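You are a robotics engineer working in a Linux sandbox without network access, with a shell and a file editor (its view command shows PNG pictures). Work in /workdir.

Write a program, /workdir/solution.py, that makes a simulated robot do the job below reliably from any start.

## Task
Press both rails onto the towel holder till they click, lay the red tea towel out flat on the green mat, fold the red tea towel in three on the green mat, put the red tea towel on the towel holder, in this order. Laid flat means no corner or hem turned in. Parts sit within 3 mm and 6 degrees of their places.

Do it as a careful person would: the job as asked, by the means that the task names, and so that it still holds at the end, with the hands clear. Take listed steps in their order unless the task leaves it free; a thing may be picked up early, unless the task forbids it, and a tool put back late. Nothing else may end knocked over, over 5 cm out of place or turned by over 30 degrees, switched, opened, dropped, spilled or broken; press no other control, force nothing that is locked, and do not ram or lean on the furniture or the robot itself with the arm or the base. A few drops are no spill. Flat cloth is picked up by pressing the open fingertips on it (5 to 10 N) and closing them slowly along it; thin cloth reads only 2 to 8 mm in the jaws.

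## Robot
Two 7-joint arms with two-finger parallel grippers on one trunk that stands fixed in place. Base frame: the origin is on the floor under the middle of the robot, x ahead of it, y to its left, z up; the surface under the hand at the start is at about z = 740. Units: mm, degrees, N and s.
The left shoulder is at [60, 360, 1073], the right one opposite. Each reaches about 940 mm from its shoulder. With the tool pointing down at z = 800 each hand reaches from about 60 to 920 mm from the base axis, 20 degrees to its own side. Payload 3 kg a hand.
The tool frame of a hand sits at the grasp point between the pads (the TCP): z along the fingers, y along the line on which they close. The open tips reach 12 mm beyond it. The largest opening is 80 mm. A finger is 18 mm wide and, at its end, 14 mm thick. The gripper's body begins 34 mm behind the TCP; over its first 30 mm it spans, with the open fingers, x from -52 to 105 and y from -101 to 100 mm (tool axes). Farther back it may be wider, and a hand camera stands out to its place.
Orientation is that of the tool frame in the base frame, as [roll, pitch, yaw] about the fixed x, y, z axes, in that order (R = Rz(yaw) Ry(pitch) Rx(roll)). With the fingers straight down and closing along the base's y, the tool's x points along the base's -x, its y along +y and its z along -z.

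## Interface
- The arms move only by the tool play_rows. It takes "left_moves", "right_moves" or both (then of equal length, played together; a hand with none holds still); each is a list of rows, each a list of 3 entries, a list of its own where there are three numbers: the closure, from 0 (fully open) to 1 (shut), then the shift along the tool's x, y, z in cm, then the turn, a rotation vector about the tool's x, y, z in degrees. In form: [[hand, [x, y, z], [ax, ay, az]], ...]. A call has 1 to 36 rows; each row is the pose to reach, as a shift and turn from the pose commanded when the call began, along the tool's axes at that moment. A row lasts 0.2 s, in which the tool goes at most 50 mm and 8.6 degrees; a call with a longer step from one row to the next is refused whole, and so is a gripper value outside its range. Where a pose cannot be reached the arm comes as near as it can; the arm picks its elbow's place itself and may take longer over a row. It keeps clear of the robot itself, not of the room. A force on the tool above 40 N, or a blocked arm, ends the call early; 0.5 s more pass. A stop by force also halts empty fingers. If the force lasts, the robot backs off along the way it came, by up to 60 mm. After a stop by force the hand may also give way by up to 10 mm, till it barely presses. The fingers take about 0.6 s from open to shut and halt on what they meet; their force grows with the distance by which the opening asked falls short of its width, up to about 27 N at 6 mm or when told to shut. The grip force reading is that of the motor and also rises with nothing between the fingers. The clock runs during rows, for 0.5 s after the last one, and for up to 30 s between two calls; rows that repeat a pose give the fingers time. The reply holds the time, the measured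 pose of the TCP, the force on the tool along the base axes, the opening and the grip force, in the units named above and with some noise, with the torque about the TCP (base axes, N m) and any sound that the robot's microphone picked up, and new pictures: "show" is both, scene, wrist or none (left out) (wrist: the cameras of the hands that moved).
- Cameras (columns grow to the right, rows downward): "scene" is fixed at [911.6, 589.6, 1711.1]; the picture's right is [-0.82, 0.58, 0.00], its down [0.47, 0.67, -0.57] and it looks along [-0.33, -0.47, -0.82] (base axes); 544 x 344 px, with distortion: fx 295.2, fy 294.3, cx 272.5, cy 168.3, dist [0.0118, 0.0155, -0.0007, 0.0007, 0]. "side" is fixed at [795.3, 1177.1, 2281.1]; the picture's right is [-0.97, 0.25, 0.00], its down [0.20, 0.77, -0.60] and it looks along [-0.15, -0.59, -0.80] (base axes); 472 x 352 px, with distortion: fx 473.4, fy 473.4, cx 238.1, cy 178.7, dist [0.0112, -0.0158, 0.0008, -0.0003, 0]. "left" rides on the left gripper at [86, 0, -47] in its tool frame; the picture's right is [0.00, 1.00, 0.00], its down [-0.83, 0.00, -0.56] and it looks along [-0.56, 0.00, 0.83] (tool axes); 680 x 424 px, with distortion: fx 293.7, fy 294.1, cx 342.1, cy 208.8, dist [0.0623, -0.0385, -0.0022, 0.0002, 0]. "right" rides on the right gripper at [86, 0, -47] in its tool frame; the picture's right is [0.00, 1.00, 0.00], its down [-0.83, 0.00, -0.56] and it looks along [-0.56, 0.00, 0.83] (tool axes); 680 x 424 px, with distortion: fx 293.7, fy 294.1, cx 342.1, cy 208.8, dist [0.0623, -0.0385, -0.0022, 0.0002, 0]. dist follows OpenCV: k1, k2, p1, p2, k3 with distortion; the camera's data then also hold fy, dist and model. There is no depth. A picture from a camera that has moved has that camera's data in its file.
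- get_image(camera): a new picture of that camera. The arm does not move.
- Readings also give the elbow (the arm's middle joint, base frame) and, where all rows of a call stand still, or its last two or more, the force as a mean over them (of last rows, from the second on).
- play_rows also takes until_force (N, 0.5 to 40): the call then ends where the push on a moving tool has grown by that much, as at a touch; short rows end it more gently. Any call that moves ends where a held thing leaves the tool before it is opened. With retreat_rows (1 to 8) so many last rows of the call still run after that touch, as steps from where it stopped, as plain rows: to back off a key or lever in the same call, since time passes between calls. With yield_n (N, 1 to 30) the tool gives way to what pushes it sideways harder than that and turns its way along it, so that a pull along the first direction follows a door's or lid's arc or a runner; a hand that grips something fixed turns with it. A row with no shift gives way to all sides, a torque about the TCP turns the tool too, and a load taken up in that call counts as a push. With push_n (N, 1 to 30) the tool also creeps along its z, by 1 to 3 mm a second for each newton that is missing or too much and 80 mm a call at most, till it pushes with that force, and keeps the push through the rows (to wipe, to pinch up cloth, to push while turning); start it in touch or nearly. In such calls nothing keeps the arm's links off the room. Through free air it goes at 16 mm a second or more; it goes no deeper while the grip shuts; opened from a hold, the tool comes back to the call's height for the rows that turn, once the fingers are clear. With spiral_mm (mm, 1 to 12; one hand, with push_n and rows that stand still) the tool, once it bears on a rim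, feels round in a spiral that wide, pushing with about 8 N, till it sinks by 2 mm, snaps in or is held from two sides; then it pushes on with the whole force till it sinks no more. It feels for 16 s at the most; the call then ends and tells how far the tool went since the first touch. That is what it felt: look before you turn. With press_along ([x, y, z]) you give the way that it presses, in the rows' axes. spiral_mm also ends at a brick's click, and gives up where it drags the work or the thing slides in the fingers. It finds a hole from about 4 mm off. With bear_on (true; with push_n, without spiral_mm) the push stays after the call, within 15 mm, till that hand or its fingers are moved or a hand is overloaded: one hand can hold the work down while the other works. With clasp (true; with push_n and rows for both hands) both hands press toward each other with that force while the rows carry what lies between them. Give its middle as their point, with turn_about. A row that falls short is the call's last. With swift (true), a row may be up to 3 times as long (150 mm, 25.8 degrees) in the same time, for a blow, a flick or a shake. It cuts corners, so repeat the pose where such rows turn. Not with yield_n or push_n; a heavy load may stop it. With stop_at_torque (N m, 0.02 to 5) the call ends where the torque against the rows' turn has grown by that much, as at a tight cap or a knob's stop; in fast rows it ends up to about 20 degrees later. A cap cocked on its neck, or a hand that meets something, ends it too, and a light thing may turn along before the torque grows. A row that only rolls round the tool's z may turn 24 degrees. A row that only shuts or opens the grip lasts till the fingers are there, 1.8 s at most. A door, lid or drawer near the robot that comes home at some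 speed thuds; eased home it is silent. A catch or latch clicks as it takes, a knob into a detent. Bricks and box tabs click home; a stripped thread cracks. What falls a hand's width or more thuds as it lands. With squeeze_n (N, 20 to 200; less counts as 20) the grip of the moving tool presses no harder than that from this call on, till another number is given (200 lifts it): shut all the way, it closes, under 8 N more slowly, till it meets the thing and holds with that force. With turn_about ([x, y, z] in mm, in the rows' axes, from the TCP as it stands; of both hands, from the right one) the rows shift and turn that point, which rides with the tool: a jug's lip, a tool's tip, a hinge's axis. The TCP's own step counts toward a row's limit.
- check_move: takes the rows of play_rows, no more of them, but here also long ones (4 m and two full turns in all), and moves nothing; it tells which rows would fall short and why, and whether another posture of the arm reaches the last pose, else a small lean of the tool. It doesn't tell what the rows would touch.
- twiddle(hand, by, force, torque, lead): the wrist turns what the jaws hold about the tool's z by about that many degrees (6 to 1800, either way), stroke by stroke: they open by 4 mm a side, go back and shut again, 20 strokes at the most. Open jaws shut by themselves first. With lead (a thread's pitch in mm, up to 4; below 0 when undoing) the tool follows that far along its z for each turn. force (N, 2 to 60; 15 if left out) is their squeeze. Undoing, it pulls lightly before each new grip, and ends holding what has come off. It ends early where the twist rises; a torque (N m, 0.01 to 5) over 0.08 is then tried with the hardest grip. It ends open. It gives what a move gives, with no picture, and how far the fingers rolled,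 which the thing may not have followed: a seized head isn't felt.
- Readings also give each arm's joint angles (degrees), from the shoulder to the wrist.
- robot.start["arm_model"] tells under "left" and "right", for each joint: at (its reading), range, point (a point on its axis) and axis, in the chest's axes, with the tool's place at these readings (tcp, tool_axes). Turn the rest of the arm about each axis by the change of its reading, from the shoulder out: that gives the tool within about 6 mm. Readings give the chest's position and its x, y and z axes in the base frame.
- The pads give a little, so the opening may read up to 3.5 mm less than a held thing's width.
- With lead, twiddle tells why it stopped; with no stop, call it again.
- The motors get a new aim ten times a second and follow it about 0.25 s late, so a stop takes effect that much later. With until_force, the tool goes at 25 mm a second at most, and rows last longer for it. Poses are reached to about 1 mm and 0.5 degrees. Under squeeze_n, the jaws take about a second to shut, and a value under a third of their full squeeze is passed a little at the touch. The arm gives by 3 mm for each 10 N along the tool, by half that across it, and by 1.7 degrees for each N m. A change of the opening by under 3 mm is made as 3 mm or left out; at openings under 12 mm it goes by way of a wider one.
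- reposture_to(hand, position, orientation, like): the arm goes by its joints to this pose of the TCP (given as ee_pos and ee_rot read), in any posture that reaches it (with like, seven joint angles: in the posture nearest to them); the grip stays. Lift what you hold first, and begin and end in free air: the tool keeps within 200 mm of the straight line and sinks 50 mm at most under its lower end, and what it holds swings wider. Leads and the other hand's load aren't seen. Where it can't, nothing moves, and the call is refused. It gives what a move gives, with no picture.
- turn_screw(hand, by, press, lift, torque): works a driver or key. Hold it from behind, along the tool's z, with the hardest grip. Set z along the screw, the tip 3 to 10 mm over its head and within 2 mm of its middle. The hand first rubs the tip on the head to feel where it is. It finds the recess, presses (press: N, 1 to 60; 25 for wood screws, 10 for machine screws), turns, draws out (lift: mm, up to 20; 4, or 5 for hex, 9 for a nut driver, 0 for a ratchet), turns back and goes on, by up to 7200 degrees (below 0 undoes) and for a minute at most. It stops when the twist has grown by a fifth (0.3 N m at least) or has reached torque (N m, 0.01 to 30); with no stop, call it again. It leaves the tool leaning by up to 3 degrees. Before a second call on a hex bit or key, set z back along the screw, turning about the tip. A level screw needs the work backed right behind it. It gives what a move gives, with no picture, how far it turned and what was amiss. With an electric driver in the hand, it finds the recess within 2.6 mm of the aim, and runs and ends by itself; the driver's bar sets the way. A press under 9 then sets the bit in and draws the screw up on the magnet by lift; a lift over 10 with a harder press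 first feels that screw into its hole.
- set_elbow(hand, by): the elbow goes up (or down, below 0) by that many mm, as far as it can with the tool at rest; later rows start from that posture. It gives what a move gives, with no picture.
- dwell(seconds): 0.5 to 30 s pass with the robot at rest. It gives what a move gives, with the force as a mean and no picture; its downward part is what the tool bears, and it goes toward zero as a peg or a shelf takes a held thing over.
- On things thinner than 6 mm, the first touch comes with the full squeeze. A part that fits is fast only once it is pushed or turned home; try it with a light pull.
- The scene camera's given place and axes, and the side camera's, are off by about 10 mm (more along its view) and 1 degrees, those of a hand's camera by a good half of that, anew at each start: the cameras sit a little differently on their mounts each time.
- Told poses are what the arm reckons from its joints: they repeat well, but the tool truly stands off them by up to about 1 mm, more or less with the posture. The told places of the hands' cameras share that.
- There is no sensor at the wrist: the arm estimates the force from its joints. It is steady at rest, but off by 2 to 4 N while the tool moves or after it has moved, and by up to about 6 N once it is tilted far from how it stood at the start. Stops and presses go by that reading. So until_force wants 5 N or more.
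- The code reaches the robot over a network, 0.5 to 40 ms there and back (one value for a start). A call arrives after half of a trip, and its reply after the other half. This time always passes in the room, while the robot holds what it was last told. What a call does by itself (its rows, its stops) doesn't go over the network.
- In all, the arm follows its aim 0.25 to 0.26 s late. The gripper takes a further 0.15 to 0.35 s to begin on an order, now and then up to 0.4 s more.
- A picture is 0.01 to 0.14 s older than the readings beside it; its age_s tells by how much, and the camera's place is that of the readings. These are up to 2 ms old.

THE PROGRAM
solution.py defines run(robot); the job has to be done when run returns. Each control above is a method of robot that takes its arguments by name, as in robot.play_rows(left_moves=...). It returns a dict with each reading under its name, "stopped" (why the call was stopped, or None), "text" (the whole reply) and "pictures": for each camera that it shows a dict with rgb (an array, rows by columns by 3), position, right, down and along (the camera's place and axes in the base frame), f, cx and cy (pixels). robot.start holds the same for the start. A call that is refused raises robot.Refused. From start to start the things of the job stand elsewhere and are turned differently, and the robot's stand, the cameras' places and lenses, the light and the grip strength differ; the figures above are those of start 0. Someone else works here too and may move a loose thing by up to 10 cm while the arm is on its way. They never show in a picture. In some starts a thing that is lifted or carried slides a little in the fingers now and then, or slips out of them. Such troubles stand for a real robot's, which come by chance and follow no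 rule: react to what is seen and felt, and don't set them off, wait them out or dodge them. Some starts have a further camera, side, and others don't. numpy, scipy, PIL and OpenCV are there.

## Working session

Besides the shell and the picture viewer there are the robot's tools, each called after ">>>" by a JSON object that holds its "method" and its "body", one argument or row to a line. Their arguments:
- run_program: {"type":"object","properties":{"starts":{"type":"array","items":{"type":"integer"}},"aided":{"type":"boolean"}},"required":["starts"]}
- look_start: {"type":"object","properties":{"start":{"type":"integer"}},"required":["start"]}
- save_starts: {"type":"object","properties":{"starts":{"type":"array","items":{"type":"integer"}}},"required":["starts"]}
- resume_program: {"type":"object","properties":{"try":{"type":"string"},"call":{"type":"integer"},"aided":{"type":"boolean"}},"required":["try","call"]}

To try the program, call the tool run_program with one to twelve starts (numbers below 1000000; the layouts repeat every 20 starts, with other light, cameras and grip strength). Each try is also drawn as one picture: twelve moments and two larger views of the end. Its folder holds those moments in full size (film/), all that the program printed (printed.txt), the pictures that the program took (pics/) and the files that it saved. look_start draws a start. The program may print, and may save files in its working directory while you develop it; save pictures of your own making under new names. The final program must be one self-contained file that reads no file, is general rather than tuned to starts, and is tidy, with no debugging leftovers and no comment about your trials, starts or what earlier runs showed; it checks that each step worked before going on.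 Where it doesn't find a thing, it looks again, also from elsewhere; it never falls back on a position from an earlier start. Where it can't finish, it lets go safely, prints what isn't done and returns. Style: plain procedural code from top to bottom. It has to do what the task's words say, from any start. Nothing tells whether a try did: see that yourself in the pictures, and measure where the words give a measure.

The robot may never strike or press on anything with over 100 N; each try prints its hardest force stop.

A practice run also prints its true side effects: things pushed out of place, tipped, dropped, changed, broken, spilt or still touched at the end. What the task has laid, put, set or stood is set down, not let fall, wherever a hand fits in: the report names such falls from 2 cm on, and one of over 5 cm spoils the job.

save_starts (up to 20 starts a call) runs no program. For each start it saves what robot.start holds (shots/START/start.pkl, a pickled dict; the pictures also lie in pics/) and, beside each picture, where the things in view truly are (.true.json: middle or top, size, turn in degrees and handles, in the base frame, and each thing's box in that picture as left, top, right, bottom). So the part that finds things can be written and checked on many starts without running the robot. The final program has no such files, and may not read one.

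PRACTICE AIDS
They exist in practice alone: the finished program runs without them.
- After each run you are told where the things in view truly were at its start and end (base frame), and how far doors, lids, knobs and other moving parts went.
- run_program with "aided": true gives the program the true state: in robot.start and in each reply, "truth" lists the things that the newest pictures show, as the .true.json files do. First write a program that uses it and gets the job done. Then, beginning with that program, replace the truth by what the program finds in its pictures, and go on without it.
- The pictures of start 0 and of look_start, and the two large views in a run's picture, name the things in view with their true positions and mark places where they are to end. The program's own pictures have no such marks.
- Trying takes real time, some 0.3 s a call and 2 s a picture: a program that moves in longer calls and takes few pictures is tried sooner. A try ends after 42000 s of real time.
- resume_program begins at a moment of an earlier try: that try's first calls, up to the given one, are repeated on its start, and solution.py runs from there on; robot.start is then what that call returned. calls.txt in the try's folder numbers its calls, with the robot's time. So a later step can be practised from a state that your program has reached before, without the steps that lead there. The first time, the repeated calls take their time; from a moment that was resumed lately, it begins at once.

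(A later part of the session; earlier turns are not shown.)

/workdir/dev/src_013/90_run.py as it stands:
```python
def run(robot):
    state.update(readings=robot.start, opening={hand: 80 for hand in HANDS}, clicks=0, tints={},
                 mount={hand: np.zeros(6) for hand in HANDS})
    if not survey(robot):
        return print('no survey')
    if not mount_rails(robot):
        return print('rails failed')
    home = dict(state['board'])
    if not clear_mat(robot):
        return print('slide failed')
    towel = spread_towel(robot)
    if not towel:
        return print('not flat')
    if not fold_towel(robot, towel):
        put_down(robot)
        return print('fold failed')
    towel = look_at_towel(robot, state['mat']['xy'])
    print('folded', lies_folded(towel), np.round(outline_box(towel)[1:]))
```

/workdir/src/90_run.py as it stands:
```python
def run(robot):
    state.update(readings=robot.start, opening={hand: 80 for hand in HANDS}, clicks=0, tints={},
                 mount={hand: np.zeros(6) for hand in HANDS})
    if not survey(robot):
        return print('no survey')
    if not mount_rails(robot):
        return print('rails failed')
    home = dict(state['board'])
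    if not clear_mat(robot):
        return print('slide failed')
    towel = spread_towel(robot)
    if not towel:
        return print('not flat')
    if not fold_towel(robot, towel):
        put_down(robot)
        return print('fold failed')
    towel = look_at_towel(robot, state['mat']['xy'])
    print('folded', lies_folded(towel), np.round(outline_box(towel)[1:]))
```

View /tmp/a.png

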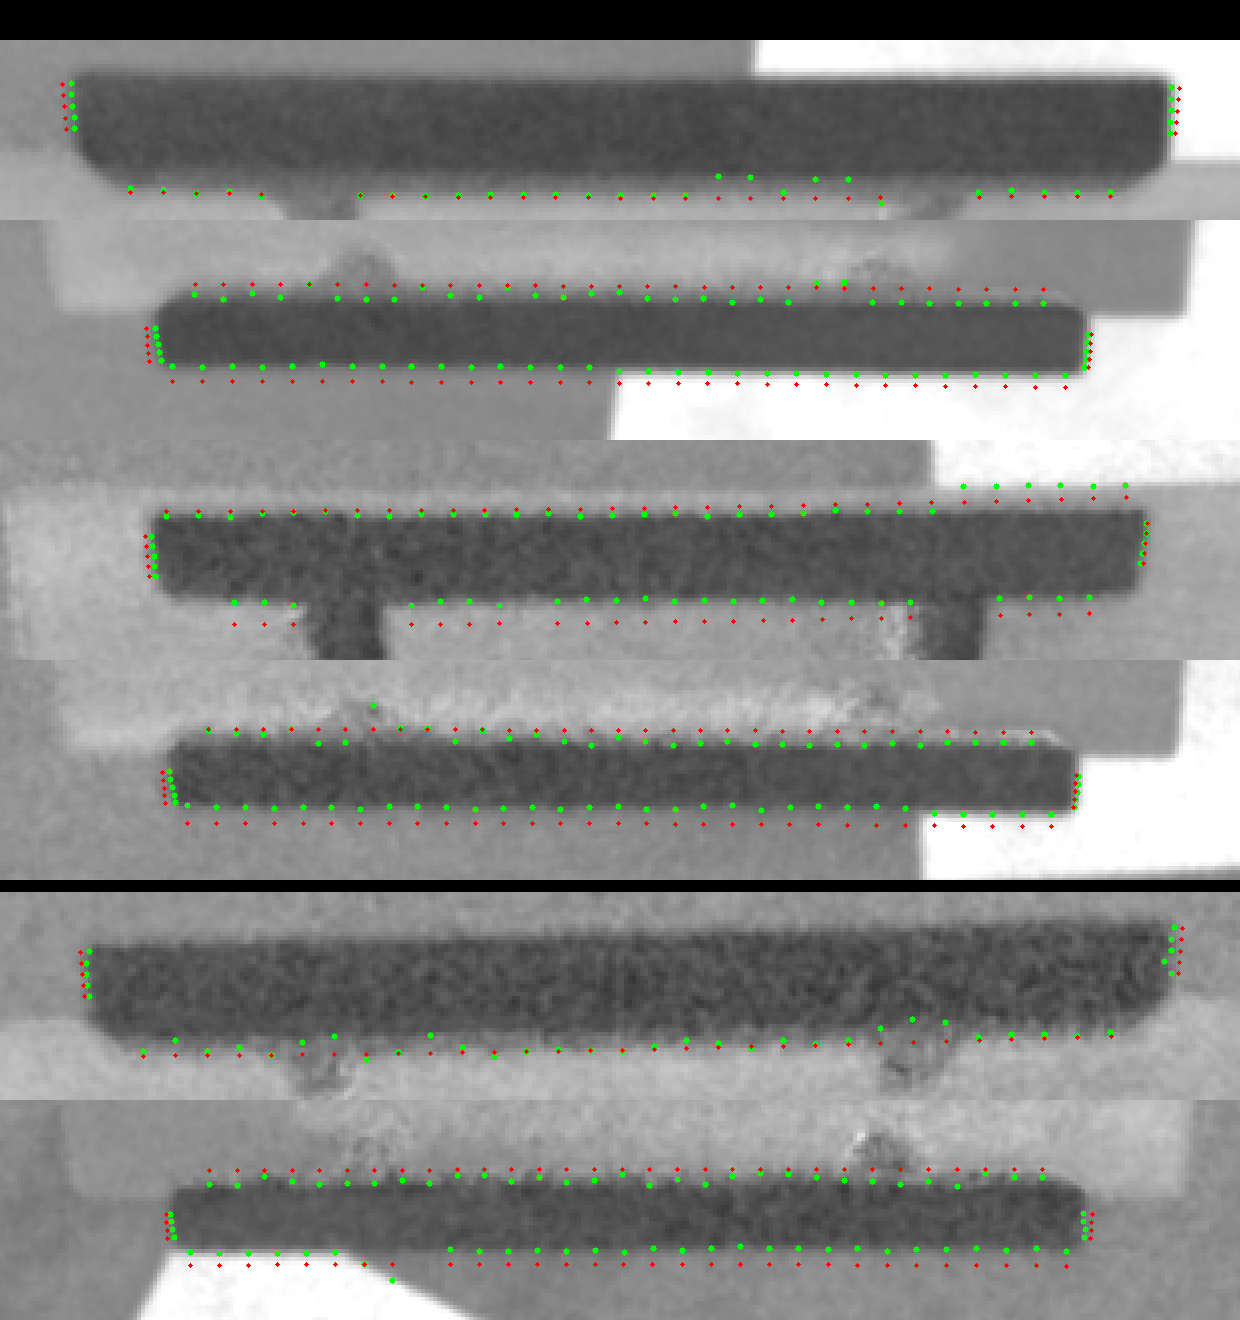

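```bash
cd /workdir; ls; wc -l src/*; cat build.sh; cat src/10_head* src/20_motion*
```

```text
__pycache__
build.sh
dev
pics
runs
shots
solution.py
src
start0
   62 src/10_head.py
  206 src/20_motion.py
  239 src/30_vision.py
  248 src/40_rails.py
  222 src/50_cloth_vision.py
  270 src/60_cloth.py
   18 src/90_run.py
 1265 total
#!/bin/bash
# build.sh [dev [run-file]]
cd /workdir
if [ "$1" = dev ]; then
  { cat src/[1-8]*.py; cat ${2:-src/90_run.py}; echo "TRACE = 'survey look_at_holder take_bar set_down press_home mount_rail press_over_feet stand_up slide_holder look_at_towel choose_hem pinch smooth_out grip_tip hang_and_trail hang hang_and_lay shake_out lay_by_hem fold_towel lies_flat lies_folded carry_stack'.split()"; cat dev/hooks.py; } > solution.py
else cat src/[1-9]*.py > solution.py; fi
python3 -m py_compile solution.py && wc -l solution.py
"""Mounts the rails on the towel holder, spreads and folds the tea towel, and lays it on the holder.

Lengths are in mm and angles in degrees, in the robot's base frame.
"""
import itertools

import cv2
import numpy as np
from scipy.optimize import least_squares
from scipy.spatial.transform import Rotation

TABLE = 740.0
MAT = (340.0, 510.0, 0.0)           # sizes: along a thing's own axis, across it, height
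BOARD = (310.0, 220.0, 14.0)
BAR = (220.0, 18.0, 18.0)
BOARD_TOP = TABLE + BOARD[2]
FOOT = 30.0                         # a rail's bar stands on two feet of this height
FOOT_ALONG = 68.0
BAR_HEIGHT = BOARD_TOP + FOOT + BAR[2] / 2
SEAT = 100.0                        # from the holder's axis to a row of pegs
FEELING = [(0, 0, 0), (0, 1.7, 0), (0, -1.7, 0), (1.7, 0, 0), (-1.7, 0, 0), (0, 0, 1), (0, 0, -1), (1.7, 1.7, 0),
           (-1.7, -1.7, 0), (1.7, -1.7, 0), (-1.7, 1.7, 0), (0, 3.4, 0), (0, -3.4, 0), (3.4, 0, 0), (-3.4, 0, 0)]
TABLE_END = 612.0                   # how far the holder may go to the right of the mat's middle
FROM_INSIDE = 80.0                  # yaws round this one keep the right wrist away from the wall
LONG, SHORT = 450.0, 280.0          # the towel's hems
FOLDING = [(-10, 298), (160, 140), (112, 127), (68, 92), (42, 50), (33, 23)]      # from the lowest hem: onward, up
QUARTERS = np.array([[-1, -1], [-1, 1], [1, -1], [1, 1]])
RED = -1.15                         # tint level below which the towel begins
HANDS = ('left', 'right')
SHOULDER = {'left': np.array([60.0, 360.0, 1073.0]), 'right': np.array([60.0, -360.0, 1073.0])}

state = {}                          # latest readings, grip orders and camera corrections


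# ---------------------------------------------------------------- geometry

def unit(v):
    v = np.asarray(v, float)
    return v / max(np.linalg.norm(v), 1e-9)


def heading(v):
    return float(np.degrees(np.arctan2(v[1], v[0])))


def way(angle):
    return np.array([np.cos(np.radians(angle)), np.sin(np.radians(angle))])


def nearest_turn(angle, wanted, period=180):
    return (angle - wanted + period / 2) % period - period / 2 + wanted


def at(xy, z):
    return np.array([xy[0], xy[1], z], float)


def down(yaw=0.0, pitch=0.0, roll=0.0):
    """Fingers down, the camera's side away from `yaw`; pitch tips the fingers back under the camera."""
    return Rotation.from_euler('ZYX', [yaw, pitch, roll], degrees=True).as_matrix() @ np.diag([-1.0, 1.0, -1.0])


# ---------------------------------------------------------------- moving

def pose(hand):
    readings = state['readings']
    return (np.array(readings[hand + '_ee_pos'], float),
            Rotation.from_euler('xyz', readings[hand + '_ee_rot'], degrees=True).as_matrix())


def gap(hand):
    return state['readings'][hand + '_width']


def holds(hand):
    return gap(hand) > 1.0 and state['opening'][hand] == 0


def spare_reach(hand, position, axes):
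    """How much farther the arm could stretch or fold at this pose of the tool."""
    arm = position - 207 * axes[:, 2] - SHOULDER[hand]
    along = arm @ axes[:, 2]
    wrist = np.hypot(np.linalg.norm(arm - along * axes[:, 2]) - 88, along)
    return min(705 - wrist, wrist - 255)


def easy_yaw(hand, xy):
    """The yaw at which the wrist is near the middle of its range."""
    return heading(xy[:2] - SHOULDER[hand][:2]) + (-30 if hand == 'left' else 30)


def yaw_of(axes):
    return heading(axes[:2, 1]) - 90


def spun(axes, angle):
    return Rotation.from_euler('z', angle, degrees=True).as_matrix() @ axes


def leanings(hand, position, yaw):
    """Poses with the fingers down but pointing more and more outward or inward."""
    outward = unit(position[:2] - SHOULDER[hand][:2])
    return [(position, Rotation.from_rotvec([lean * outward[1], -lean * outward[0], 0], degrees=True).as_matrix() @ down(yaw))
            for lean in sorted(range(-30, 46, 5), key=abs)]


def pitchings(hand, position, yaw):
    """Poses with the fingertips level and the hand pitched more and more, as far as the table allows."""
    return [(position, down(yaw, pitch)) for pitch in (0, -5, 5, -10, 10, -15, 15, -19, 20, 25, 30)]


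def arm_balls(hand, position, axes):
    """Rows of middle and radius that stand for forearm, wrist and gripper at this pose, with the elbow up."""
    flange = position - 207 * axes[:, 2]
    arm = flange - SHOULDER[hand]
    outward = unit(arm - (arm @ axes[:, 2]) * axes[:, 2])
    wrist = flange - 88 * outward
    line, length = unit(wrist - SHOULDER[hand]), np.clip(np.linalg.norm(wrist - SHOULDER[hand]), 150, 715)
    along = (327 ** 2 - 393 ** 2 + length ** 2) / (2 * length)
    elbow = SHOULDER[hand] + along * line + np.sqrt(327 ** 2 - along ** 2) * unit([0, 0, 1] - line[2] * line)
    inner = np.cross(axes[:, 2], outward) * (1 if hand == 'left' else -1)
    balls = [(elbow + s * (wrist - elbow) + aside * inner, radius) for s, aside, radius in
             ((0, 0, 70), (0.2, 0, 62), (0.4, 15, 62), (0.55, 65, 42), (0.7, 80, 38), (0.85, 80, 42), (1, 80, 52), (1, 0, 52))]
    balls += [(position - back * axes[:, 2], 46) for back in (115, 160, 205, 250)]
    balls += [(position + axes @ [x, y, -62], 35) for x, y in ((0, -70), (0, -25), (0, 25), (0, 70), (72, 0), (-22, 0))]
    return np.array([np.r_[middle, radius] for middle, radius in balls])


def arm_gap(one, other):
    return (np.linalg.norm(one[:, None, :3] - other[:, :3], axis=2) - one[:, None, 3] - other[:, 3]).min()


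def easiest(options):
    """Of each hand's poses the first that lie within reach and keep the arms apart, and by how much they miss that."""
    rated = [[(min(spare_reach(hand, *option) - 8, 0), rank, arm_balls(hand, *option), option)
              for rank, option in enumerate(poses)] for hand, poses in options.items()]
    best = None
    for choice in itertools.product(*rated):
        misses, ranks, balls, poses = zip(*choice)
        miss = sum(misses) + (min(arm_gap(*balls) - 35, 0) if len(balls) == 2 else 0)
        if best is None or miss - 0.1 * sum(ranks) > best[0]:
            best = miss - 0.1 * sum(ranks), dict(zip(options, poses)), -miss
    return best[1:]


def leaning(hand, position, yaw):
    return easiest({hand: leanings(hand, position, yaw)})[0][hand]


def pitched(hand, position, yaw):
    return easiest({hand: pitchings(hand, position, yaw)})[0][hand]


def play(robot, rows, **options):
    """Plays rows of (position, axes, opening) in the base frame, one list for each hand that moves."""
    moves = {}
    for hand, poses in rows.items():
        start, axes = pose(hand)
        moves[hand + '_moves'] = [[float(1 - opening / 80), ((position - start) @ axes / 10).tolist(),
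                                   Rotation.from_matrix(axes.T @ turned).as_rotvec(degrees=True).tolist()]
                                  for position, turned, opening in poses]
    reply = state['readings'] = robot.play_rows(**moves, **options)
    for hand, poses in rows.items():
        state['opening'][hand] = poses[-1][2]
    heard = [line for line in reply['text'].splitlines() if line.startswith('heard')]
    state['clicks'] += any('snap' in line or 'click' in line for line in heard)
    return not reply['stopped']


def travel(robot, step=45, rest=0, **named):
    """Takes hands through equally many waypoints (position, axes[, opening]); False if it was stopped."""
    routes = {hand: named.pop(hand) for hand in HANDS if hand in named}
    last = {hand: pose(hand) + (state['opening'][hand],) for hand in routes}
    rows = {hand: [] for hand in routes}
    for goals in zip(*routes.values()):
        goals = {hand: (tuple(goal) + last[hand][2:])[:3] for hand, goal in zip(routes, goals)}
        shifts = {hand: goal[0] - last[hand][0] for hand, goal in goals.items()}
        turns = {hand: Rotation.from_matrix(last[hand][1].T @ goal[1]).as_rotvec() for hand, goal in goals.items()}
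        count = int(0.99 + max(max(np.linalg.norm(shifts[hand]) / step, np.degrees(np.linalg.norm(turns[hand])) / 8)
                               for hand in routes))
        for hand, goal in goals.items():
            rows[hand] += [(last[hand][0] + s * shifts[hand],
                            last[hand][1] @ Rotation.from_rotvec(s * turns[hand]).as_matrix(), goal[2])
                           for s in np.arange(1, count + 1) / count]
        last = goals
    rows = {hand: poses + [last[hand]] * max(rest, not poses) for hand, poses in rows.items()}
    if not play(robot, {hand: poses[:36] for hand, poses in rows.items()}, **named):
        return False
    remaining = {hand: poses[36:] for hand, poses in rows.items() if len(poses) > 36}
    return not remaining or travel(robot, 49, **remaining, **named)


def let_go(robot, hands, opening=50, rise=70):
    here = {hand: pose(hand) for hand in hands}
    play(robot, {hand: [(position, axes, opening)] for hand, (position, axes) in here.items()})
    travel(robot, **{hand: [(position + [0, 0, 15], axes), (position + [0, 0, rise], axes)]
                     for hand, (position, axes) in here.items()})


def parked(hand):
    return at((400, 480 if hand == 'left' else -370), 1060), down(0, 10), 14


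def viewpoint(hand, xy, yaw, height):
    """The pose from which the hand's camera sees a place on the table past the nearly shut fingers."""
    for pitch in range(23, -26, -4):
        axes = down(yaw, pitch)
        sight = axes @ [-0.39, 0, 0.92]
        position = at(xy, TABLE) + sight * height / sight[2] - axes @ [86, 0, -47]
        if spare_reach(hand, position, axes) > 10:
            break
    return position, axes, 14


def raise_elbow(robot, hand):
    """Brings an elbow that has swung out sideways back over the arm."""
    outward = unit(pose(hand)[0][:2] - SHOULDER[hand][:2])
    elbow = np.array(state['readings'][hand + '_elbow'])[:2] - SHOULDER[hand][:2]
    if abs(elbow @ [-outward[1], outward[0]]) > 140:
        state['readings'] = robot.set_elbow(hand=hand, by=250)


def drawn_apart(places):
    """The two hands' places, moved out to their own sides till one arm can pass the other."""
    left, right = places['left'], places['right']
    low = min(right[1], max((left[1] + right[1]) / 2 - 170, -400))
    return {hand: np.array([max(places[hand][0], 370), y, places[hand][2]])
            for hand, y in zip(HANDS, (max(left[1], low + 340), low))}


def go(robot, **goals):
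    """Moves empty hands to one pose each, above the rails, clear of each other and with the wrists within their range."""
    starts = {hand: at(pose(hand)[0], max(pose(hand)[0][2], 850)) for hand in goals}
    leaving, nearing = starts, {hand: at(goal[0], max(goal[0][2], 850)) for hand, goal in goals.items()}
    if len(goals) == 2:
        leaving, nearing = drawn_apart(leaving), drawn_apart(nearing)
    routes = {}
    for hand, goal in goals.items():
        position, axes = pose(hand)
        turn = (nearest_turn(yaw_of(goal[1]), easy_yaw(hand, goal[0]), 360)
                - nearest_turn(yaw_of(axes), easy_yaw(hand, position), 360))
        halfway = Rotation.from_matrix([spun(axes, turn / 2), spun(goal[1], -turn / 2)]).mean().as_matrix()
        routes[hand] = [(starts[hand], axes), (leaving[hand], axes), ((leaving[hand] + nearing[hand]) / 2, halfway, goal[2]),
                        (nearing[hand], goal[1]), goal]
    arrived = travel(robot, rest=1, **routes)
    for hand, goal in goals.items():
        raise_elbow(robot, hand)
        arrived &= np.linalg.norm(pose(hand)[0] - goal[0]) < 25
    return arrived


def go_alone(robot, hand, goal):
    """Moves one hand to a pose while the other, unless it holds something, stands aside."""
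    other = HANDS[hand == 'left']
    if holds(other) or np.linalg.norm(pose(other)[0] - parked(other)[0]) < 30:
        return go(robot, **{hand: goal})
    return go(robot, **{hand: goal, other: parked(other)})


def photo(robot, hand):
    return make_view(robot.get_image(camera=hand)['pictures'][hand], hand, *pose(hand), gap(hand))


def look(robot, hand, xy, yaw, height):
    go_alone(robot, hand, viewpoint(hand, xy, yaw, height))
    return photo(robot, hand)
```

```bash
cd /workdir; cat src/30_vision*
```

```text
# ---------------------------------------------------------------- pictures

def camera(view, correction=None):
    """Place and axes of a hand camera, with the error of its mount taken out."""
    error = state['mount'][view['hand']] if correction is None else correction
    axes = np.array([view['right'], view['down'], view['along']], float)
    return view['position'] + error[:3] @ axes, Rotation.from_rotvec(error[3:], degrees=True).as_matrix() @ axes


def project(view, points, correction=None):
    place, axes = camera(view, correction)
    q = (np.reshape(points, (-1, 3)) - place) @ axes.T
    depth = np.maximum(q[:, 2], 0.5 * np.hypot(q[:, 0], q[:, 1]) + 1e-6)
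    x, y = q[:, 0] / depth, q[:, 1] / depth
    k1, k2, p1, p2, k3 = view['dist']
    r2 = np.minimum(x * x + y * y, 2.2)
    stretch = 1 + k1 * r2 + k2 * r2 ** 2 + k3 * r2 ** 3
    u = view['f'] * (x * stretch + 2 * p1 * x * y + p2 * (r2 + 2 * x * x)) + view['cx']
    v = view['fy'] * (y * stretch + p1 * (r2 + 2 * y * y) + 2 * p2 * x * y) + view['cy']
    return np.c_[u, v]


def sample(image, pixels):
    pixels = np.asarray(pixels, np.float32)
    return cv2.remap(image, pixels[..., 0], pixels[..., 1], cv2.INTER_LINEAR,
                     borderMode=cv2.BORDER_CONSTANT, borderValue=(np.nan,) * 3)


def make_view(picture, hand, position, axes, width):
    """Adds `tint`, a green-against-magenta index that shade leaves alone, blank where the fingers show."""
    view = dict(picture, hand=hand)
    view.setdefault('fy', view['f'])
    view.setdefault('dist', np.zeros(5))
    logs = np.log(cv2.GaussianBlur(np.asarray(view['rgb'], np.float32), (0, 0), 0.7) + 4)
    hidden = np.zeros(logs.shape[:2], np.uint8)
    for side in (1, -1):
        finger = np.array([[x, side * (width / 2 + y), z] for x in (-10, 10) for y, z in
                           ((-1, 12), (15, 12), (-1, -36), (30, -36))])
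        hull = cv2.convexHull(project(view, position + finger @ axes.T).astype(np.int32))
        cv2.fillConvexPoly(hidden, hull, 1)
    logs[cv2.dilate(hidden, np.ones((25, 25))) > 0] = np.nan
    view['logs'] = logs
    view['tint'] = 2 * logs[..., 1] - logs[..., 0] - logs[..., 2]
    return view


def plan_grid(low, high, step):
    xs, ys = np.arange(low[0], high[0], step), np.arange(low[1], high[1], step)
    return np.stack(np.meshgrid(xs, ys, indexing='ij'), -1)


def plan(view, layer, grid, z):
    """A layer of the picture as seen from straight above, true for what lies at height z."""
    points = np.concatenate([grid, np.full(grid.shape[:2] + (1,), z)], -1)
    return sample(view[layer], project(view, points).reshape(grid.shape))


def smooth(image):
    return cv2.GaussianBlur(image, (3, 3), 0)


def disc(size):
    return cv2.getStructuringElement(cv2.MORPH_ELLIPSE, (size, size))


def blobs(mask, least):
    """Masks of the connected patches of at least that many cells, the largest first."""
    count, labels, stats, _ = cv2.connectedComponentsWithStats(mask.astype(np.uint8))
    order = sorted(range(1, count), key=lambda k: -stats[k, 4])
    return [labels == k for k in order if stats[k, 4] >= least]


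def learn_tints(view):
    """Notes the tints of table and mat, which set the scale for this camera."""
    tint = plan(view, 'tint', plan_grid((330, -500), (780, 500), 5), TABLE)
    tint = tint[np.isfinite(tint)]
    green = np.median(tint[tint > np.percentile(tint, 95) - 0.15])
    wood = tint[np.abs(tint - (green - 0.37)) < 0.08]
    if len(wood) < 0.1 * len(tint):
        return False
    state['tints'][view['hand']] = np.median(wood), green
    return True


def levels(view, grid, z):
    """Tint from above on the scale of table 0 and mat 1: the board is 0.3, a rail -0.6, the towel -2."""
    wood, green = state['tints'][view['hand']]
    return (plan(view, 'tint', grid, z) - wood) / (green - wood)


# ---------------------------------------------------------------- rigid things

def make_box(xy, z, yaw, size, edge, swell):
    """`edge` is 1 where the tint falls on leaving the thing, -1 where it rises, 0 where it may do either.

    `swell` is by how many pixels blur makes the thing look larger than it is.
    """
    return {'xy': np.array(xy, float), 'z': z, 'yaw': yaw, 'size': np.array(size), 'edge': edge, 'swell': swell}


def box_points(box, local):
    turn = np.array([way(box['yaw']), way(box['yaw'] + 90)])
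    return np.c_[box['xy'] + local[:, :2] @ turn, box['z'] + local[:, 2]]


def find_edges(view, box, reach):
    """Points of the box's outline, the pixels where the picture has an edge near them, and its normals."""
    corners = np.array([[a, b, c] for a in (-.5, .5) for b in (-.5, .5) for c in (-.5, .5)]) * box['size']
    place, _ = camera(view)
    rays = box_points(box, corners) - place
    ring = corners[cv2.convexHull((1000 * rays[:, :2] / rays[:, 2:]).astype(np.float32), returnPoints=False)[:, 0]]
    local, onward = [], []
    for a, b in zip(ring, np.roll(ring, -1, 0)):
        length = np.linalg.norm(b - a)
        if length > 10 and abs(b[2] - a[2]) < 1:
            for s in np.linspace(5, length - 5, max(int(length / 7), 5)):
                local.append(a + (b - a) * s / length)
                onward.append((b - a) / length)
    local, onward = np.array(local), np.array(onward)
    pixels = project(view, box_points(box, local))
    along = project(view, box_points(box, local + onward)) - pixels
    along /= np.maximum(np.linalg.norm(along, axis=1, keepdims=True), 1e-9)
    normals = along[:, ::-1] * [1, -1]
    inward = project(view, box_points(box, 0.98 * local)) - pixels
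    normals *= -np.sign(np.sum(normals * inward, 1, keepdims=True))
    steps = np.arange(-reach - 2, reach + 2.1, 0.5)
    profile = np.mean([sample(view['tint'], (pixels + k * along)[:, None] + steps[None, :, None] * normals[:, None])
                       for k in (-2, -1, 0, 1, 2)], 0)
    fall = profile[:, :-6] - profile[:, 6:]
    fall = np.nan_to_num(fall * box['edge'] if box['edge'] else np.abs(fall))
    best = np.clip(fall.argmax(1), 1, fall.shape[1] - 2)
    rows = np.arange(len(best))
    before, peak, after = (fall[rows, best + k] for k in (-1, 0, 1))
    offset = steps[3:-3][best] + 0.25 * (before - after) / np.minimum(before - 2 * peak + after, -1e-6)
    wood, green = state['tints'][view['hand']]
    good = np.isfinite(profile).all(1) & (peak >= np.maximum(before, after))
    good &= peak > (0.22 if box['edge'] else 0.07) * (green - wood)
    if box['edge'] >= 0:
        good &= np.nan_to_num(profile).min(1) > wood - 0.3 * (green - wood)
    return local[good], (pixels + offset[:, None] * normals)[good], normals[good]


def fit_boxes(views, boxes, reaches, calibrate=False, free_height=False):
    """Moves the boxes, and the camera's mount if asked, till their outlines meet the edges in the views."""
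    hand = views[0]['hand']
    for reach in reaches:
        seen = [(view, k) + find_edges(view, box, reach) for view in views for k, box in enumerate(boxes)]
        mount = state['mount'][hand]

        def moved(x, k):
            box, change = boxes[k], x[6 + 5 * k:]
            return dict(box, xy=box['xy'] + change[:2], yaw=box['yaw'] + change[2],
                        z=box['z'] + change[3] * free_height, swell=box['swell'] + change[4] * free_height)

        def misses(x, view, k, local, pixels, normals):
            box = moved(x, k)
            shown = project(view, box_points(box, local), mount + x[:6] * calibrate)
            return np.sum((shown - pixels) * normals, 1) + box['swell']

        def residuals(x):
            priors = [(mount + x[:6]) * calibrate / [5, 5, 5, 0.6, 0.6, 0.6], x * 0.01]
            return np.concatenate([misses(x, *s) for s in seen] + priors)

        x = least_squares(residuals, np.zeros(6 + 5 * len(boxes)), loss='cauchy', f_scale=max(reach / 6, 0.7),
                          max_nfev=25).x
        support = [sum(int(np.sum(np.abs(misses(x, *s)) < 1.5)) for s in seen if s[1] == k) for k in range(len(boxes))]
        fitted = [moved(x, k) for k in range(len(boxes))]
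        for box, new, count in zip(boxes, fitted, support):
            box.update(new, support=count * 7 / (2 * len(views) * (box['size'][0] + box['size'][1])))
        state['mount'][hand] = mount + x[:6] * calibrate


def best_rectangle(image, contrast, grid, size, yaws):
    """Share of its rim that shows, place and yaw of the rectangle at whose rim the image falls off most evenly."""
    step = grid[1, 0, 0] - grid[0, 0, 0]
    slope = np.nan_to_num(2 * np.array(np.gradient(image)))
    slope = (slope / np.maximum(np.hypot(*slope), contrast)).astype(np.float32)
    half = int(np.hypot(size[0], size[1]) / 2 / step) + 2
    cells = plan_grid((-half, -half), (half + 1, half + 1), 1) * step
    best = (-np.inf, None, None)
    for yaw in yaws:
        along, across = cells @ way(yaw), cells @ way(yaw + 90)
        past_end, past_side = np.abs(along) - size[0] / 2, np.abs(across) - size[1] / 2
        rim = np.abs(np.maximum(past_end, past_side)) < step
        outward = np.where((past_end > past_side)[..., None], np.sign(along)[..., None] * way(yaw),
                           np.sign(across)[..., None] * way(yaw + 90))
        score = -sum(cv2.filter2D(slope[k], -1, outward[..., k] * rim / rim.sum(), borderType=cv2.BORDER_CONSTANT)
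                     for k in (0, 1))
        cell = np.unravel_index(score.argmax(), score.shape)
        if score[cell] > best[0]:
            best = (score[cell], grid[cell], yaw)
    return best


def spot_mat(views):
    grid = plan_grid((150, -650), (950, 650), 6)
    green = np.fmax.reduce([np.clip(levels(view, grid, TABLE), 0.45, 0.8) for view in views])
    score, xy, yaw = best_rectangle(smooth(green), 0.15, grid, MAT, np.arange(-20, 21, 2.0))
    return make_box(xy, TABLE, yaw, MAT, 1, -0.5) if score > 0.3 else None


def spot_board(view):
    grid = plan_grid((150, -900), (1000, 350), 4)
    level = levels(view, grid, BOARD_TOP)
    rails, green = (cv2.dilate(mask.astype(np.uint8), disc(3)) > 0 for mask in (level < -0.3, level > 0.65))
    level[green], level[rails] = 0, np.nan
    score, xy, yaw = best_rectangle(np.maximum(smooth(level), 0), 0.08, grid, BOARD, np.arange(0, 180, 3.0))
    return make_box(xy, BOARD_TOP - BOARD[2] / 2, yaw, BOARD, 0, 0.6) if score > 0.33 else None


def spot_rails(view, around):
    """The rails' bars near a place; `feet` is the way to which a bar that lies on its side has its feet."""
    grid = plan_grid(around - 330, around + 330, 1.5)
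    level = levels(view, grid, BAR_HEIGHT)
    cloth = cv2.dilate(cv2.morphologyEx((level < RED).astype(np.uint8), cv2.MORPH_CLOSE, disc(11)), disc(5))
    dark = cv2.morphologyEx(((level < -0.28) & (cloth == 0)).astype(np.uint8), cv2.MORPH_OPEN, disc(5))
    rails = []
    for blob in blobs(dark, 800):
        bar = cv2.morphologyEx(blob.astype(np.uint8), cv2.MORPH_OPEN, disc(7)) > 0
        points = grid[bar]
        if not 600 < len(points) < 4200 or np.isnan(level[cv2.dilate(blob.astype(np.uint8), disc(5)) > 0]).any():
            continue
        axis = np.linalg.eigh(np.cov(points.T))[1][:, 1]
        side = np.array([-axis[1], axis[0]])
        along, across = points @ axis, points @ side
        if not 160 < np.ptp(along) < 250 or np.ptp(across) > 70:
            continue
        place, _ = camera(view)
        xy = axis * (along.min() + along.max()) / 2 + side * np.median(across)
        scale = (BAR[0] + 3) / np.ptp(along)
        rail = make_box(place[:2] + (xy - place[:2]) * scale, place[2] + (BAR_HEIGHT - place[2]) * scale,
                        heading(axis), BAR, -1, -0.7)
        fit_boxes([view], [rail], (6, 3), free_height=True)
        rail['feet'] = side * np.sign(across.mean() - np.median(across))
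        if rail['support'] > 0.5 and TABLE - 5 < rail['z'] < BAR_HEIGHT + 25:
            rails.append(rail)
    return rails
```

```bash
cd /workdir; cat src/40_rails*
```

```text
# ---------------------------------------------------------------- finding the workplace

def survey(robot):
    """Finds mat and holder, and learns from their edges how each hand's camera sits."""
    for x, spread_y in ((520, 280), (430, 200), (620, 330)):
        go(robot, left=viewpoint('left', (x, spread_y), 0, 480), right=viewpoint('right', (x, -spread_y), 0, 480))
        views = {hand: [photo(robot, hand)] for hand in HANDS}
        if all([learn_tints(views[hand][0]) for hand in HANDS]):
            mat, board = spot_mat([views[hand][0] for hand in HANDS]), spot_board(views['right'][0])
            if mat and board:
                break
    else:
        return False
    beside = mat['xy'] + [0, 190]
    for turn, height, left_yaw in ((0, 400, -85), (90, 330, 35)):
        go(robot, left=viewpoint('left', beside, left_yaw, 320),
           right=viewpoint('right', board['xy'], nearest_turn(board['yaw'] + turn, FROM_INSIDE), height))
        for hand in HANDS:
            views[hand].append(photo(robot, hand))
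    latest = spot_board(views['right'][-1])
    unmoved = latest and np.linalg.norm(latest['xy'] - board['xy']) < 22
    fit_boxes(views['right'], [mat, latest] if unmoved else [mat], (16, 8, 4), calibrate=True)
    fit_boxes(views['left'], [dict(mat)], (16, 8, 4), calibrate=True)
    state['mat'], state['board'], state['rails'] = mat, latest or board, []
    return True


def board_under(rails):
    """Where the board is if both rails stand in their places on it, since they hide its sides then."""
    if len(rails) != 2:
        return None
    yaw = (rails[0]['yaw'] + nearest_turn(rails[1]['yaw'], rails[0]['yaw'])) / 2
    apart = rails[0]['xy'] - rails[1]['xy']
    if abs(apart @ way(yaw)) > 8 or abs(np.linalg.norm(apart) - 2 * SEAT) > 9 or abs(yaw - rails[0]['yaw']) > 2:
        return None
    return dict(state['board'], xy=(rails[0]['xy'] + rails[1]['xy']) / 2, yaw=yaw)


def look_at_holder(robot):
    """Measures the board and its two rails anew; False if they can't be seen from anywhere."""
    for turn, height in ((90, 330), (90, 350), (0, 450), (90, 500), (90, 370)):
        known = state['board']
        view = look(robot, 'right', known['xy'], nearest_turn(known['yaw'] + turn, FROM_INSIDE), height)
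        rails = spot_rails(view, known['xy'])
        board = board_under(rails)
        if not board:
            board = spot_board(view)
            if not board:
                continue
            fit_boxes([view], [board], (8, 4))
        board['yaw'] = nearest_turn(board['yaw'], known['yaw'])
        state['board'] = board
        if len(rails) == 2 and np.linalg.norm(board['xy'] - known['xy']) < 20:
            state['rails'] = rails
            return True
    return False


# ---------------------------------------------------------------- the rails

def on_board(xy):
    """A place along and across the holder's axis."""
    board = state['board']
    return (xy - board['xy']) @ np.array([way(board['yaw']), way(board['yaw'] + 90)]).T


def surface(xy):
    return BOARD_TOP if np.all(np.abs(on_board(xy)) < np.array(BOARD[:2]) / 2) else TABLE


def stands(rail):
    """Whether the bar is as high as it is on its feet."""
    return rail['z'] > surface(rail['xy']) + FOOT + 1


def seat_of(rail):
    """1 or -1 for a rail that stands at one of its two places, else 0."""
    along, across = on_board(rail['xy'])
    skew = nearest_turn(rail['yaw'] - state['board']['yaw'], 0)
    there = abs(along) < 12 and abs(abs(across) - SEAT) < 10 and abs(skew) < 6 and stands(rail)
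    return int(np.sign(across)) if there else 0


def take_bar(robot, hand, rail, offset, yaw, z):
    """Grips a rail's bar from above, `offset` from its middle toward `yaw`, unless it has been moved."""
    xy, axes = rail['xy'] + offset * way(yaw), down(yaw)
    go(robot, **{hand: (at(xy, 885), axes, 44)})
    again = dict(rail)
    fit_boxes([photo(robot, hand)], [again], (14, 6))
    shift = again['xy'] - rail['xy']
    if again['support'] < 0.2 or abs(shift @ way(yaw + 90)) > 6 or abs(shift @ way(yaw)) > 22:
        return False
    travel(robot, **{hand: [(at(xy, z + 28), axes)]})
    travel(robot, step=8, until_force=10, **{hand: [(at(xy, z), axes)]})
    if pose(hand)[0][2] < z + 4:
        play(robot, {hand: [(at(xy, z), axes, 0)]})
        if 14 < gap(hand) < 22:
            return True
    let_go(robot, [hand], 44)
    return False


def set_down(robot, hand, lowest):
    """Lowers what the hand holds till it bears, and tells the height reached."""
    position, axes = pose(hand)
    travel(robot, step=4, until_force=6, **{hand: [(at(position, lowest), axes)]})
    return pose(hand)[0][2]


def press_home(robot, clicks):
    """Pushes the held rail straight down; True if it has clicked since there had been that many clicks."""
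    for force in (22, 30, 30):
        play(robot, {'right': [pose('right') + (0,)] * 7}, push_n=force)
        if state['clicks'] > clicks or gap('right') < 10:
            break
    return state['clicks'] > clicks


def mount_rail(robot, rail, side):
    """Sets a standing rail over one row of pegs, feels for them, and presses it home; True if it clicked."""
    board = state['board']
    yaw = nearest_turn(rail['yaw'], easy_yaw('right', rail['xy']))
    seated = BAR_HEIGHT - 6
    if not take_bar(robot, 'right', rail, 0, yaw, seated - BOARD_TOP + surface(rail['xy'])):
        return False
    clicks = state['clicks']
    start, axes = pose('right')
    seat = board['xy'] + side * SEAT * way(board['yaw'] + 90)
    seat_yaw = nearest_turn(board['yaw'], yaw)
    clear = seated + (19 if side * on_board(rail['xy'])[1] > 0 else 56)
    travel(robot, step=25, right=[(at(start, clear), axes), (at(seat, clear), down(seat_yaw))])
    for along, across, turn in FEELING:
        if gap('right') < 10:
            break
        xy, axes = seat + along * way(seat_yaw) + across * way(seat_yaw + 90), down(seat_yaw + turn)
        travel(robot, rest=1, right=[(at(pose('right')[0], seated + 19), axes), (at(xy, seated + 18), axes)])
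        height = set_down(robot, 'right', seated - 18)
        if height < seated + 6 and gap('right') > 10:
            press_home(robot, clicks)
            break
    else:
        beside = seat - side * 50 * way(board['yaw'] + 90)
        travel(robot, step=20, right=[(at(seat, seated + 22), axes), (at(beside, seated + 22), axes)])
        set_down(robot, 'right', seated - 18)
    let_go(robot, ['right'], 44)
    return state['clicks'] > clicks


def stand_up(robot, rail):
    """Passes a rail that lies on its side to the left hand, which takes it from behind and stands it on the mat."""
    feet = heading(rail['feet'])
    yaw = nearest_turn(feet + 90, easy_yaw('right', rail['xy']))
    offset = -95 * np.sign(way(yaw) @ way(feet + 90))
    if not take_bar(robot, 'right', rail, offset, yaw, max(rail['z'], TABLE + 14)):
        return
    middle = np.array([min(state['mat']['xy'][0], 520) + 40, state['mat']['xy'][1] + 40, 860])
    tip = Rotation.from_euler('y', 30, degrees=True).as_matrix()
    giving = middle + [0, -95, 0], tip @ down(nearest_turn(yaw - feet, 0, 360))
    taking = Rotation.from_euler('y', -60, degrees=True).as_matrix() @ down(-90)
    grip = middle + [0, 95, 0]
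    position, axes = pose('right')
    travel(robot, step=30, right=[(at(position, 845), axes), giving])
    if gap('right') > 10:
        travel(robot, left=[(grip - 110 * taking[:, 2] + [0, 90, 30], taking, 60), (grip - 60 * taking[:, 2], taking)])
        travel(robot, step=10, until_force=10, left=[(grip + 2 * taking[:, 2], taking)])
        play(robot, {'left': [pose('left') + (0,)]})
    if gap('right') > 10 and not 14 < gap('left') < 22:
        play(robot, {'left': [pose('left') + (60,)]})
        travel(robot, left=[(grip - 80 * taking[:, 2], taking), parked('left')])
        travel(robot, step=30, right=[(at(position, 845), axes), (position + [0, 0, 10], axes)])
        set_down(robot, 'right', position[2] - 3)
        let_go(robot, ['right'], 44)
        return
    play(robot, {'right': [pose('right') + (60,)]})
    travel(robot, right=[(giving[0] - 70 * giving[1][:, 2], giving[1]), parked('right')])
    if gap('left') > 10:
        standing = TABLE + FOOT + BAR[2] / 2
        travel(robot, step=30, left=[(at(grip, 850), down(-90)), (at(grip, standing + 12), down(-90))])
        set_down(robot, 'left', standing - 10)
        let_go(robot, ['left'], 50)


def look_for_rails(robot):
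    """Both rails, on the holder or, failing that, with one of them on the mat."""
    if look_at_holder(robot):
        return state['rails']
    rails = []
    for xy in (state['board']['xy'], state['mat']['xy']):
        for rail in spot_rails(look(robot, 'right', xy, 0, 400), xy):
            if all(np.linalg.norm(rail['xy'] - other['xy']) > 15 for other in rails):
                rails.append(rail)
    return rails


def mount_rails(robot):
    clicked = set()
    for _ in range(10):
        rails = look_for_rails(robot)
        seats = [seat_of(rail) for rail in rails]
        if len(rails) == 2:
            clicked &= set(seats)
        if len(clicked) == 2:
            return True
        waiting = [(rail, seat) for rail, seat in zip(rails, seats) if seat not in clicked]
        if not waiting:
            continue
        rail, seat = max(waiting, key=lambda item: (stands(item[0]), item[1] != 0))
        if not stands(rail):
            stand_up(robot, rail)
            continue
        others = [on_board(other['xy'])[1] for other in rails if other is not rail]
        side = seat or -sum(seats) or (1 if on_board(rail['xy'])[1] > np.mean(others or [0]) else -1)
        if mount_rail(robot, rail, side):
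            clicked.add(side)
    return False


def slide_holder(robot, xy, yaw):
    """Slides the holder over the table by one of its mounted rails; True once it is seen there."""
    for _ in range(4):
        board = state['board']
        turn = nearest_turn(yaw - board['yaw'], 0)
        if np.linalg.norm(xy - board['xy']) < 12 and abs(turn) < 6:
            return True
        rail = max(state['rails'], key=lambda rail: rail['xy'][1])
        grip_yaw = nearest_turn(rail['yaw'], easy_yaw('right', rail['xy']) - turn / 2)
        if take_bar(robot, 'right', rail, 0, grip_yaw, BAR_HEIGHT):
            start = pose('right')[0]
            arm = start[:2] - board['xy']
            route = [(at(board['xy'] + s * (xy - board['xy']) + np.linalg.norm(arm) * way(heading(arm) + s * turn),
                         start[2]), down(grip_yaw + s * turn)) for s in (0.25, 0.5, 0.75, 1)]
            travel(robot, step=14, right=route)
            let_go(robot, ['right'], 44)
            board.update(xy=np.array(xy), yaw=board['yaw'] + turn)
        if not look_at_holder(robot):
            return False
    return False


def clear_mat(robot):
    """Slides the holder away from the mat till the hands and the towel have room."""
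    board, middle = state['board'], state['mat']['xy'][1]
    extent = np.abs([way(board['yaw'])[1], way(board['yaw'] + 90)[1]])
    rails, plate = extent @ [BAR[0] / 2, SEAT + BAR[1] / 2], extent @ BOARD[:2] / 2
    farthest = max(min(middle - 280 - rails, middle - 245 - plate), middle - TABLE_END + plate)
    return slide_holder(robot, np.array([board['xy'][0], min(board['xy'][1], farthest)]), board['yaw'])
```

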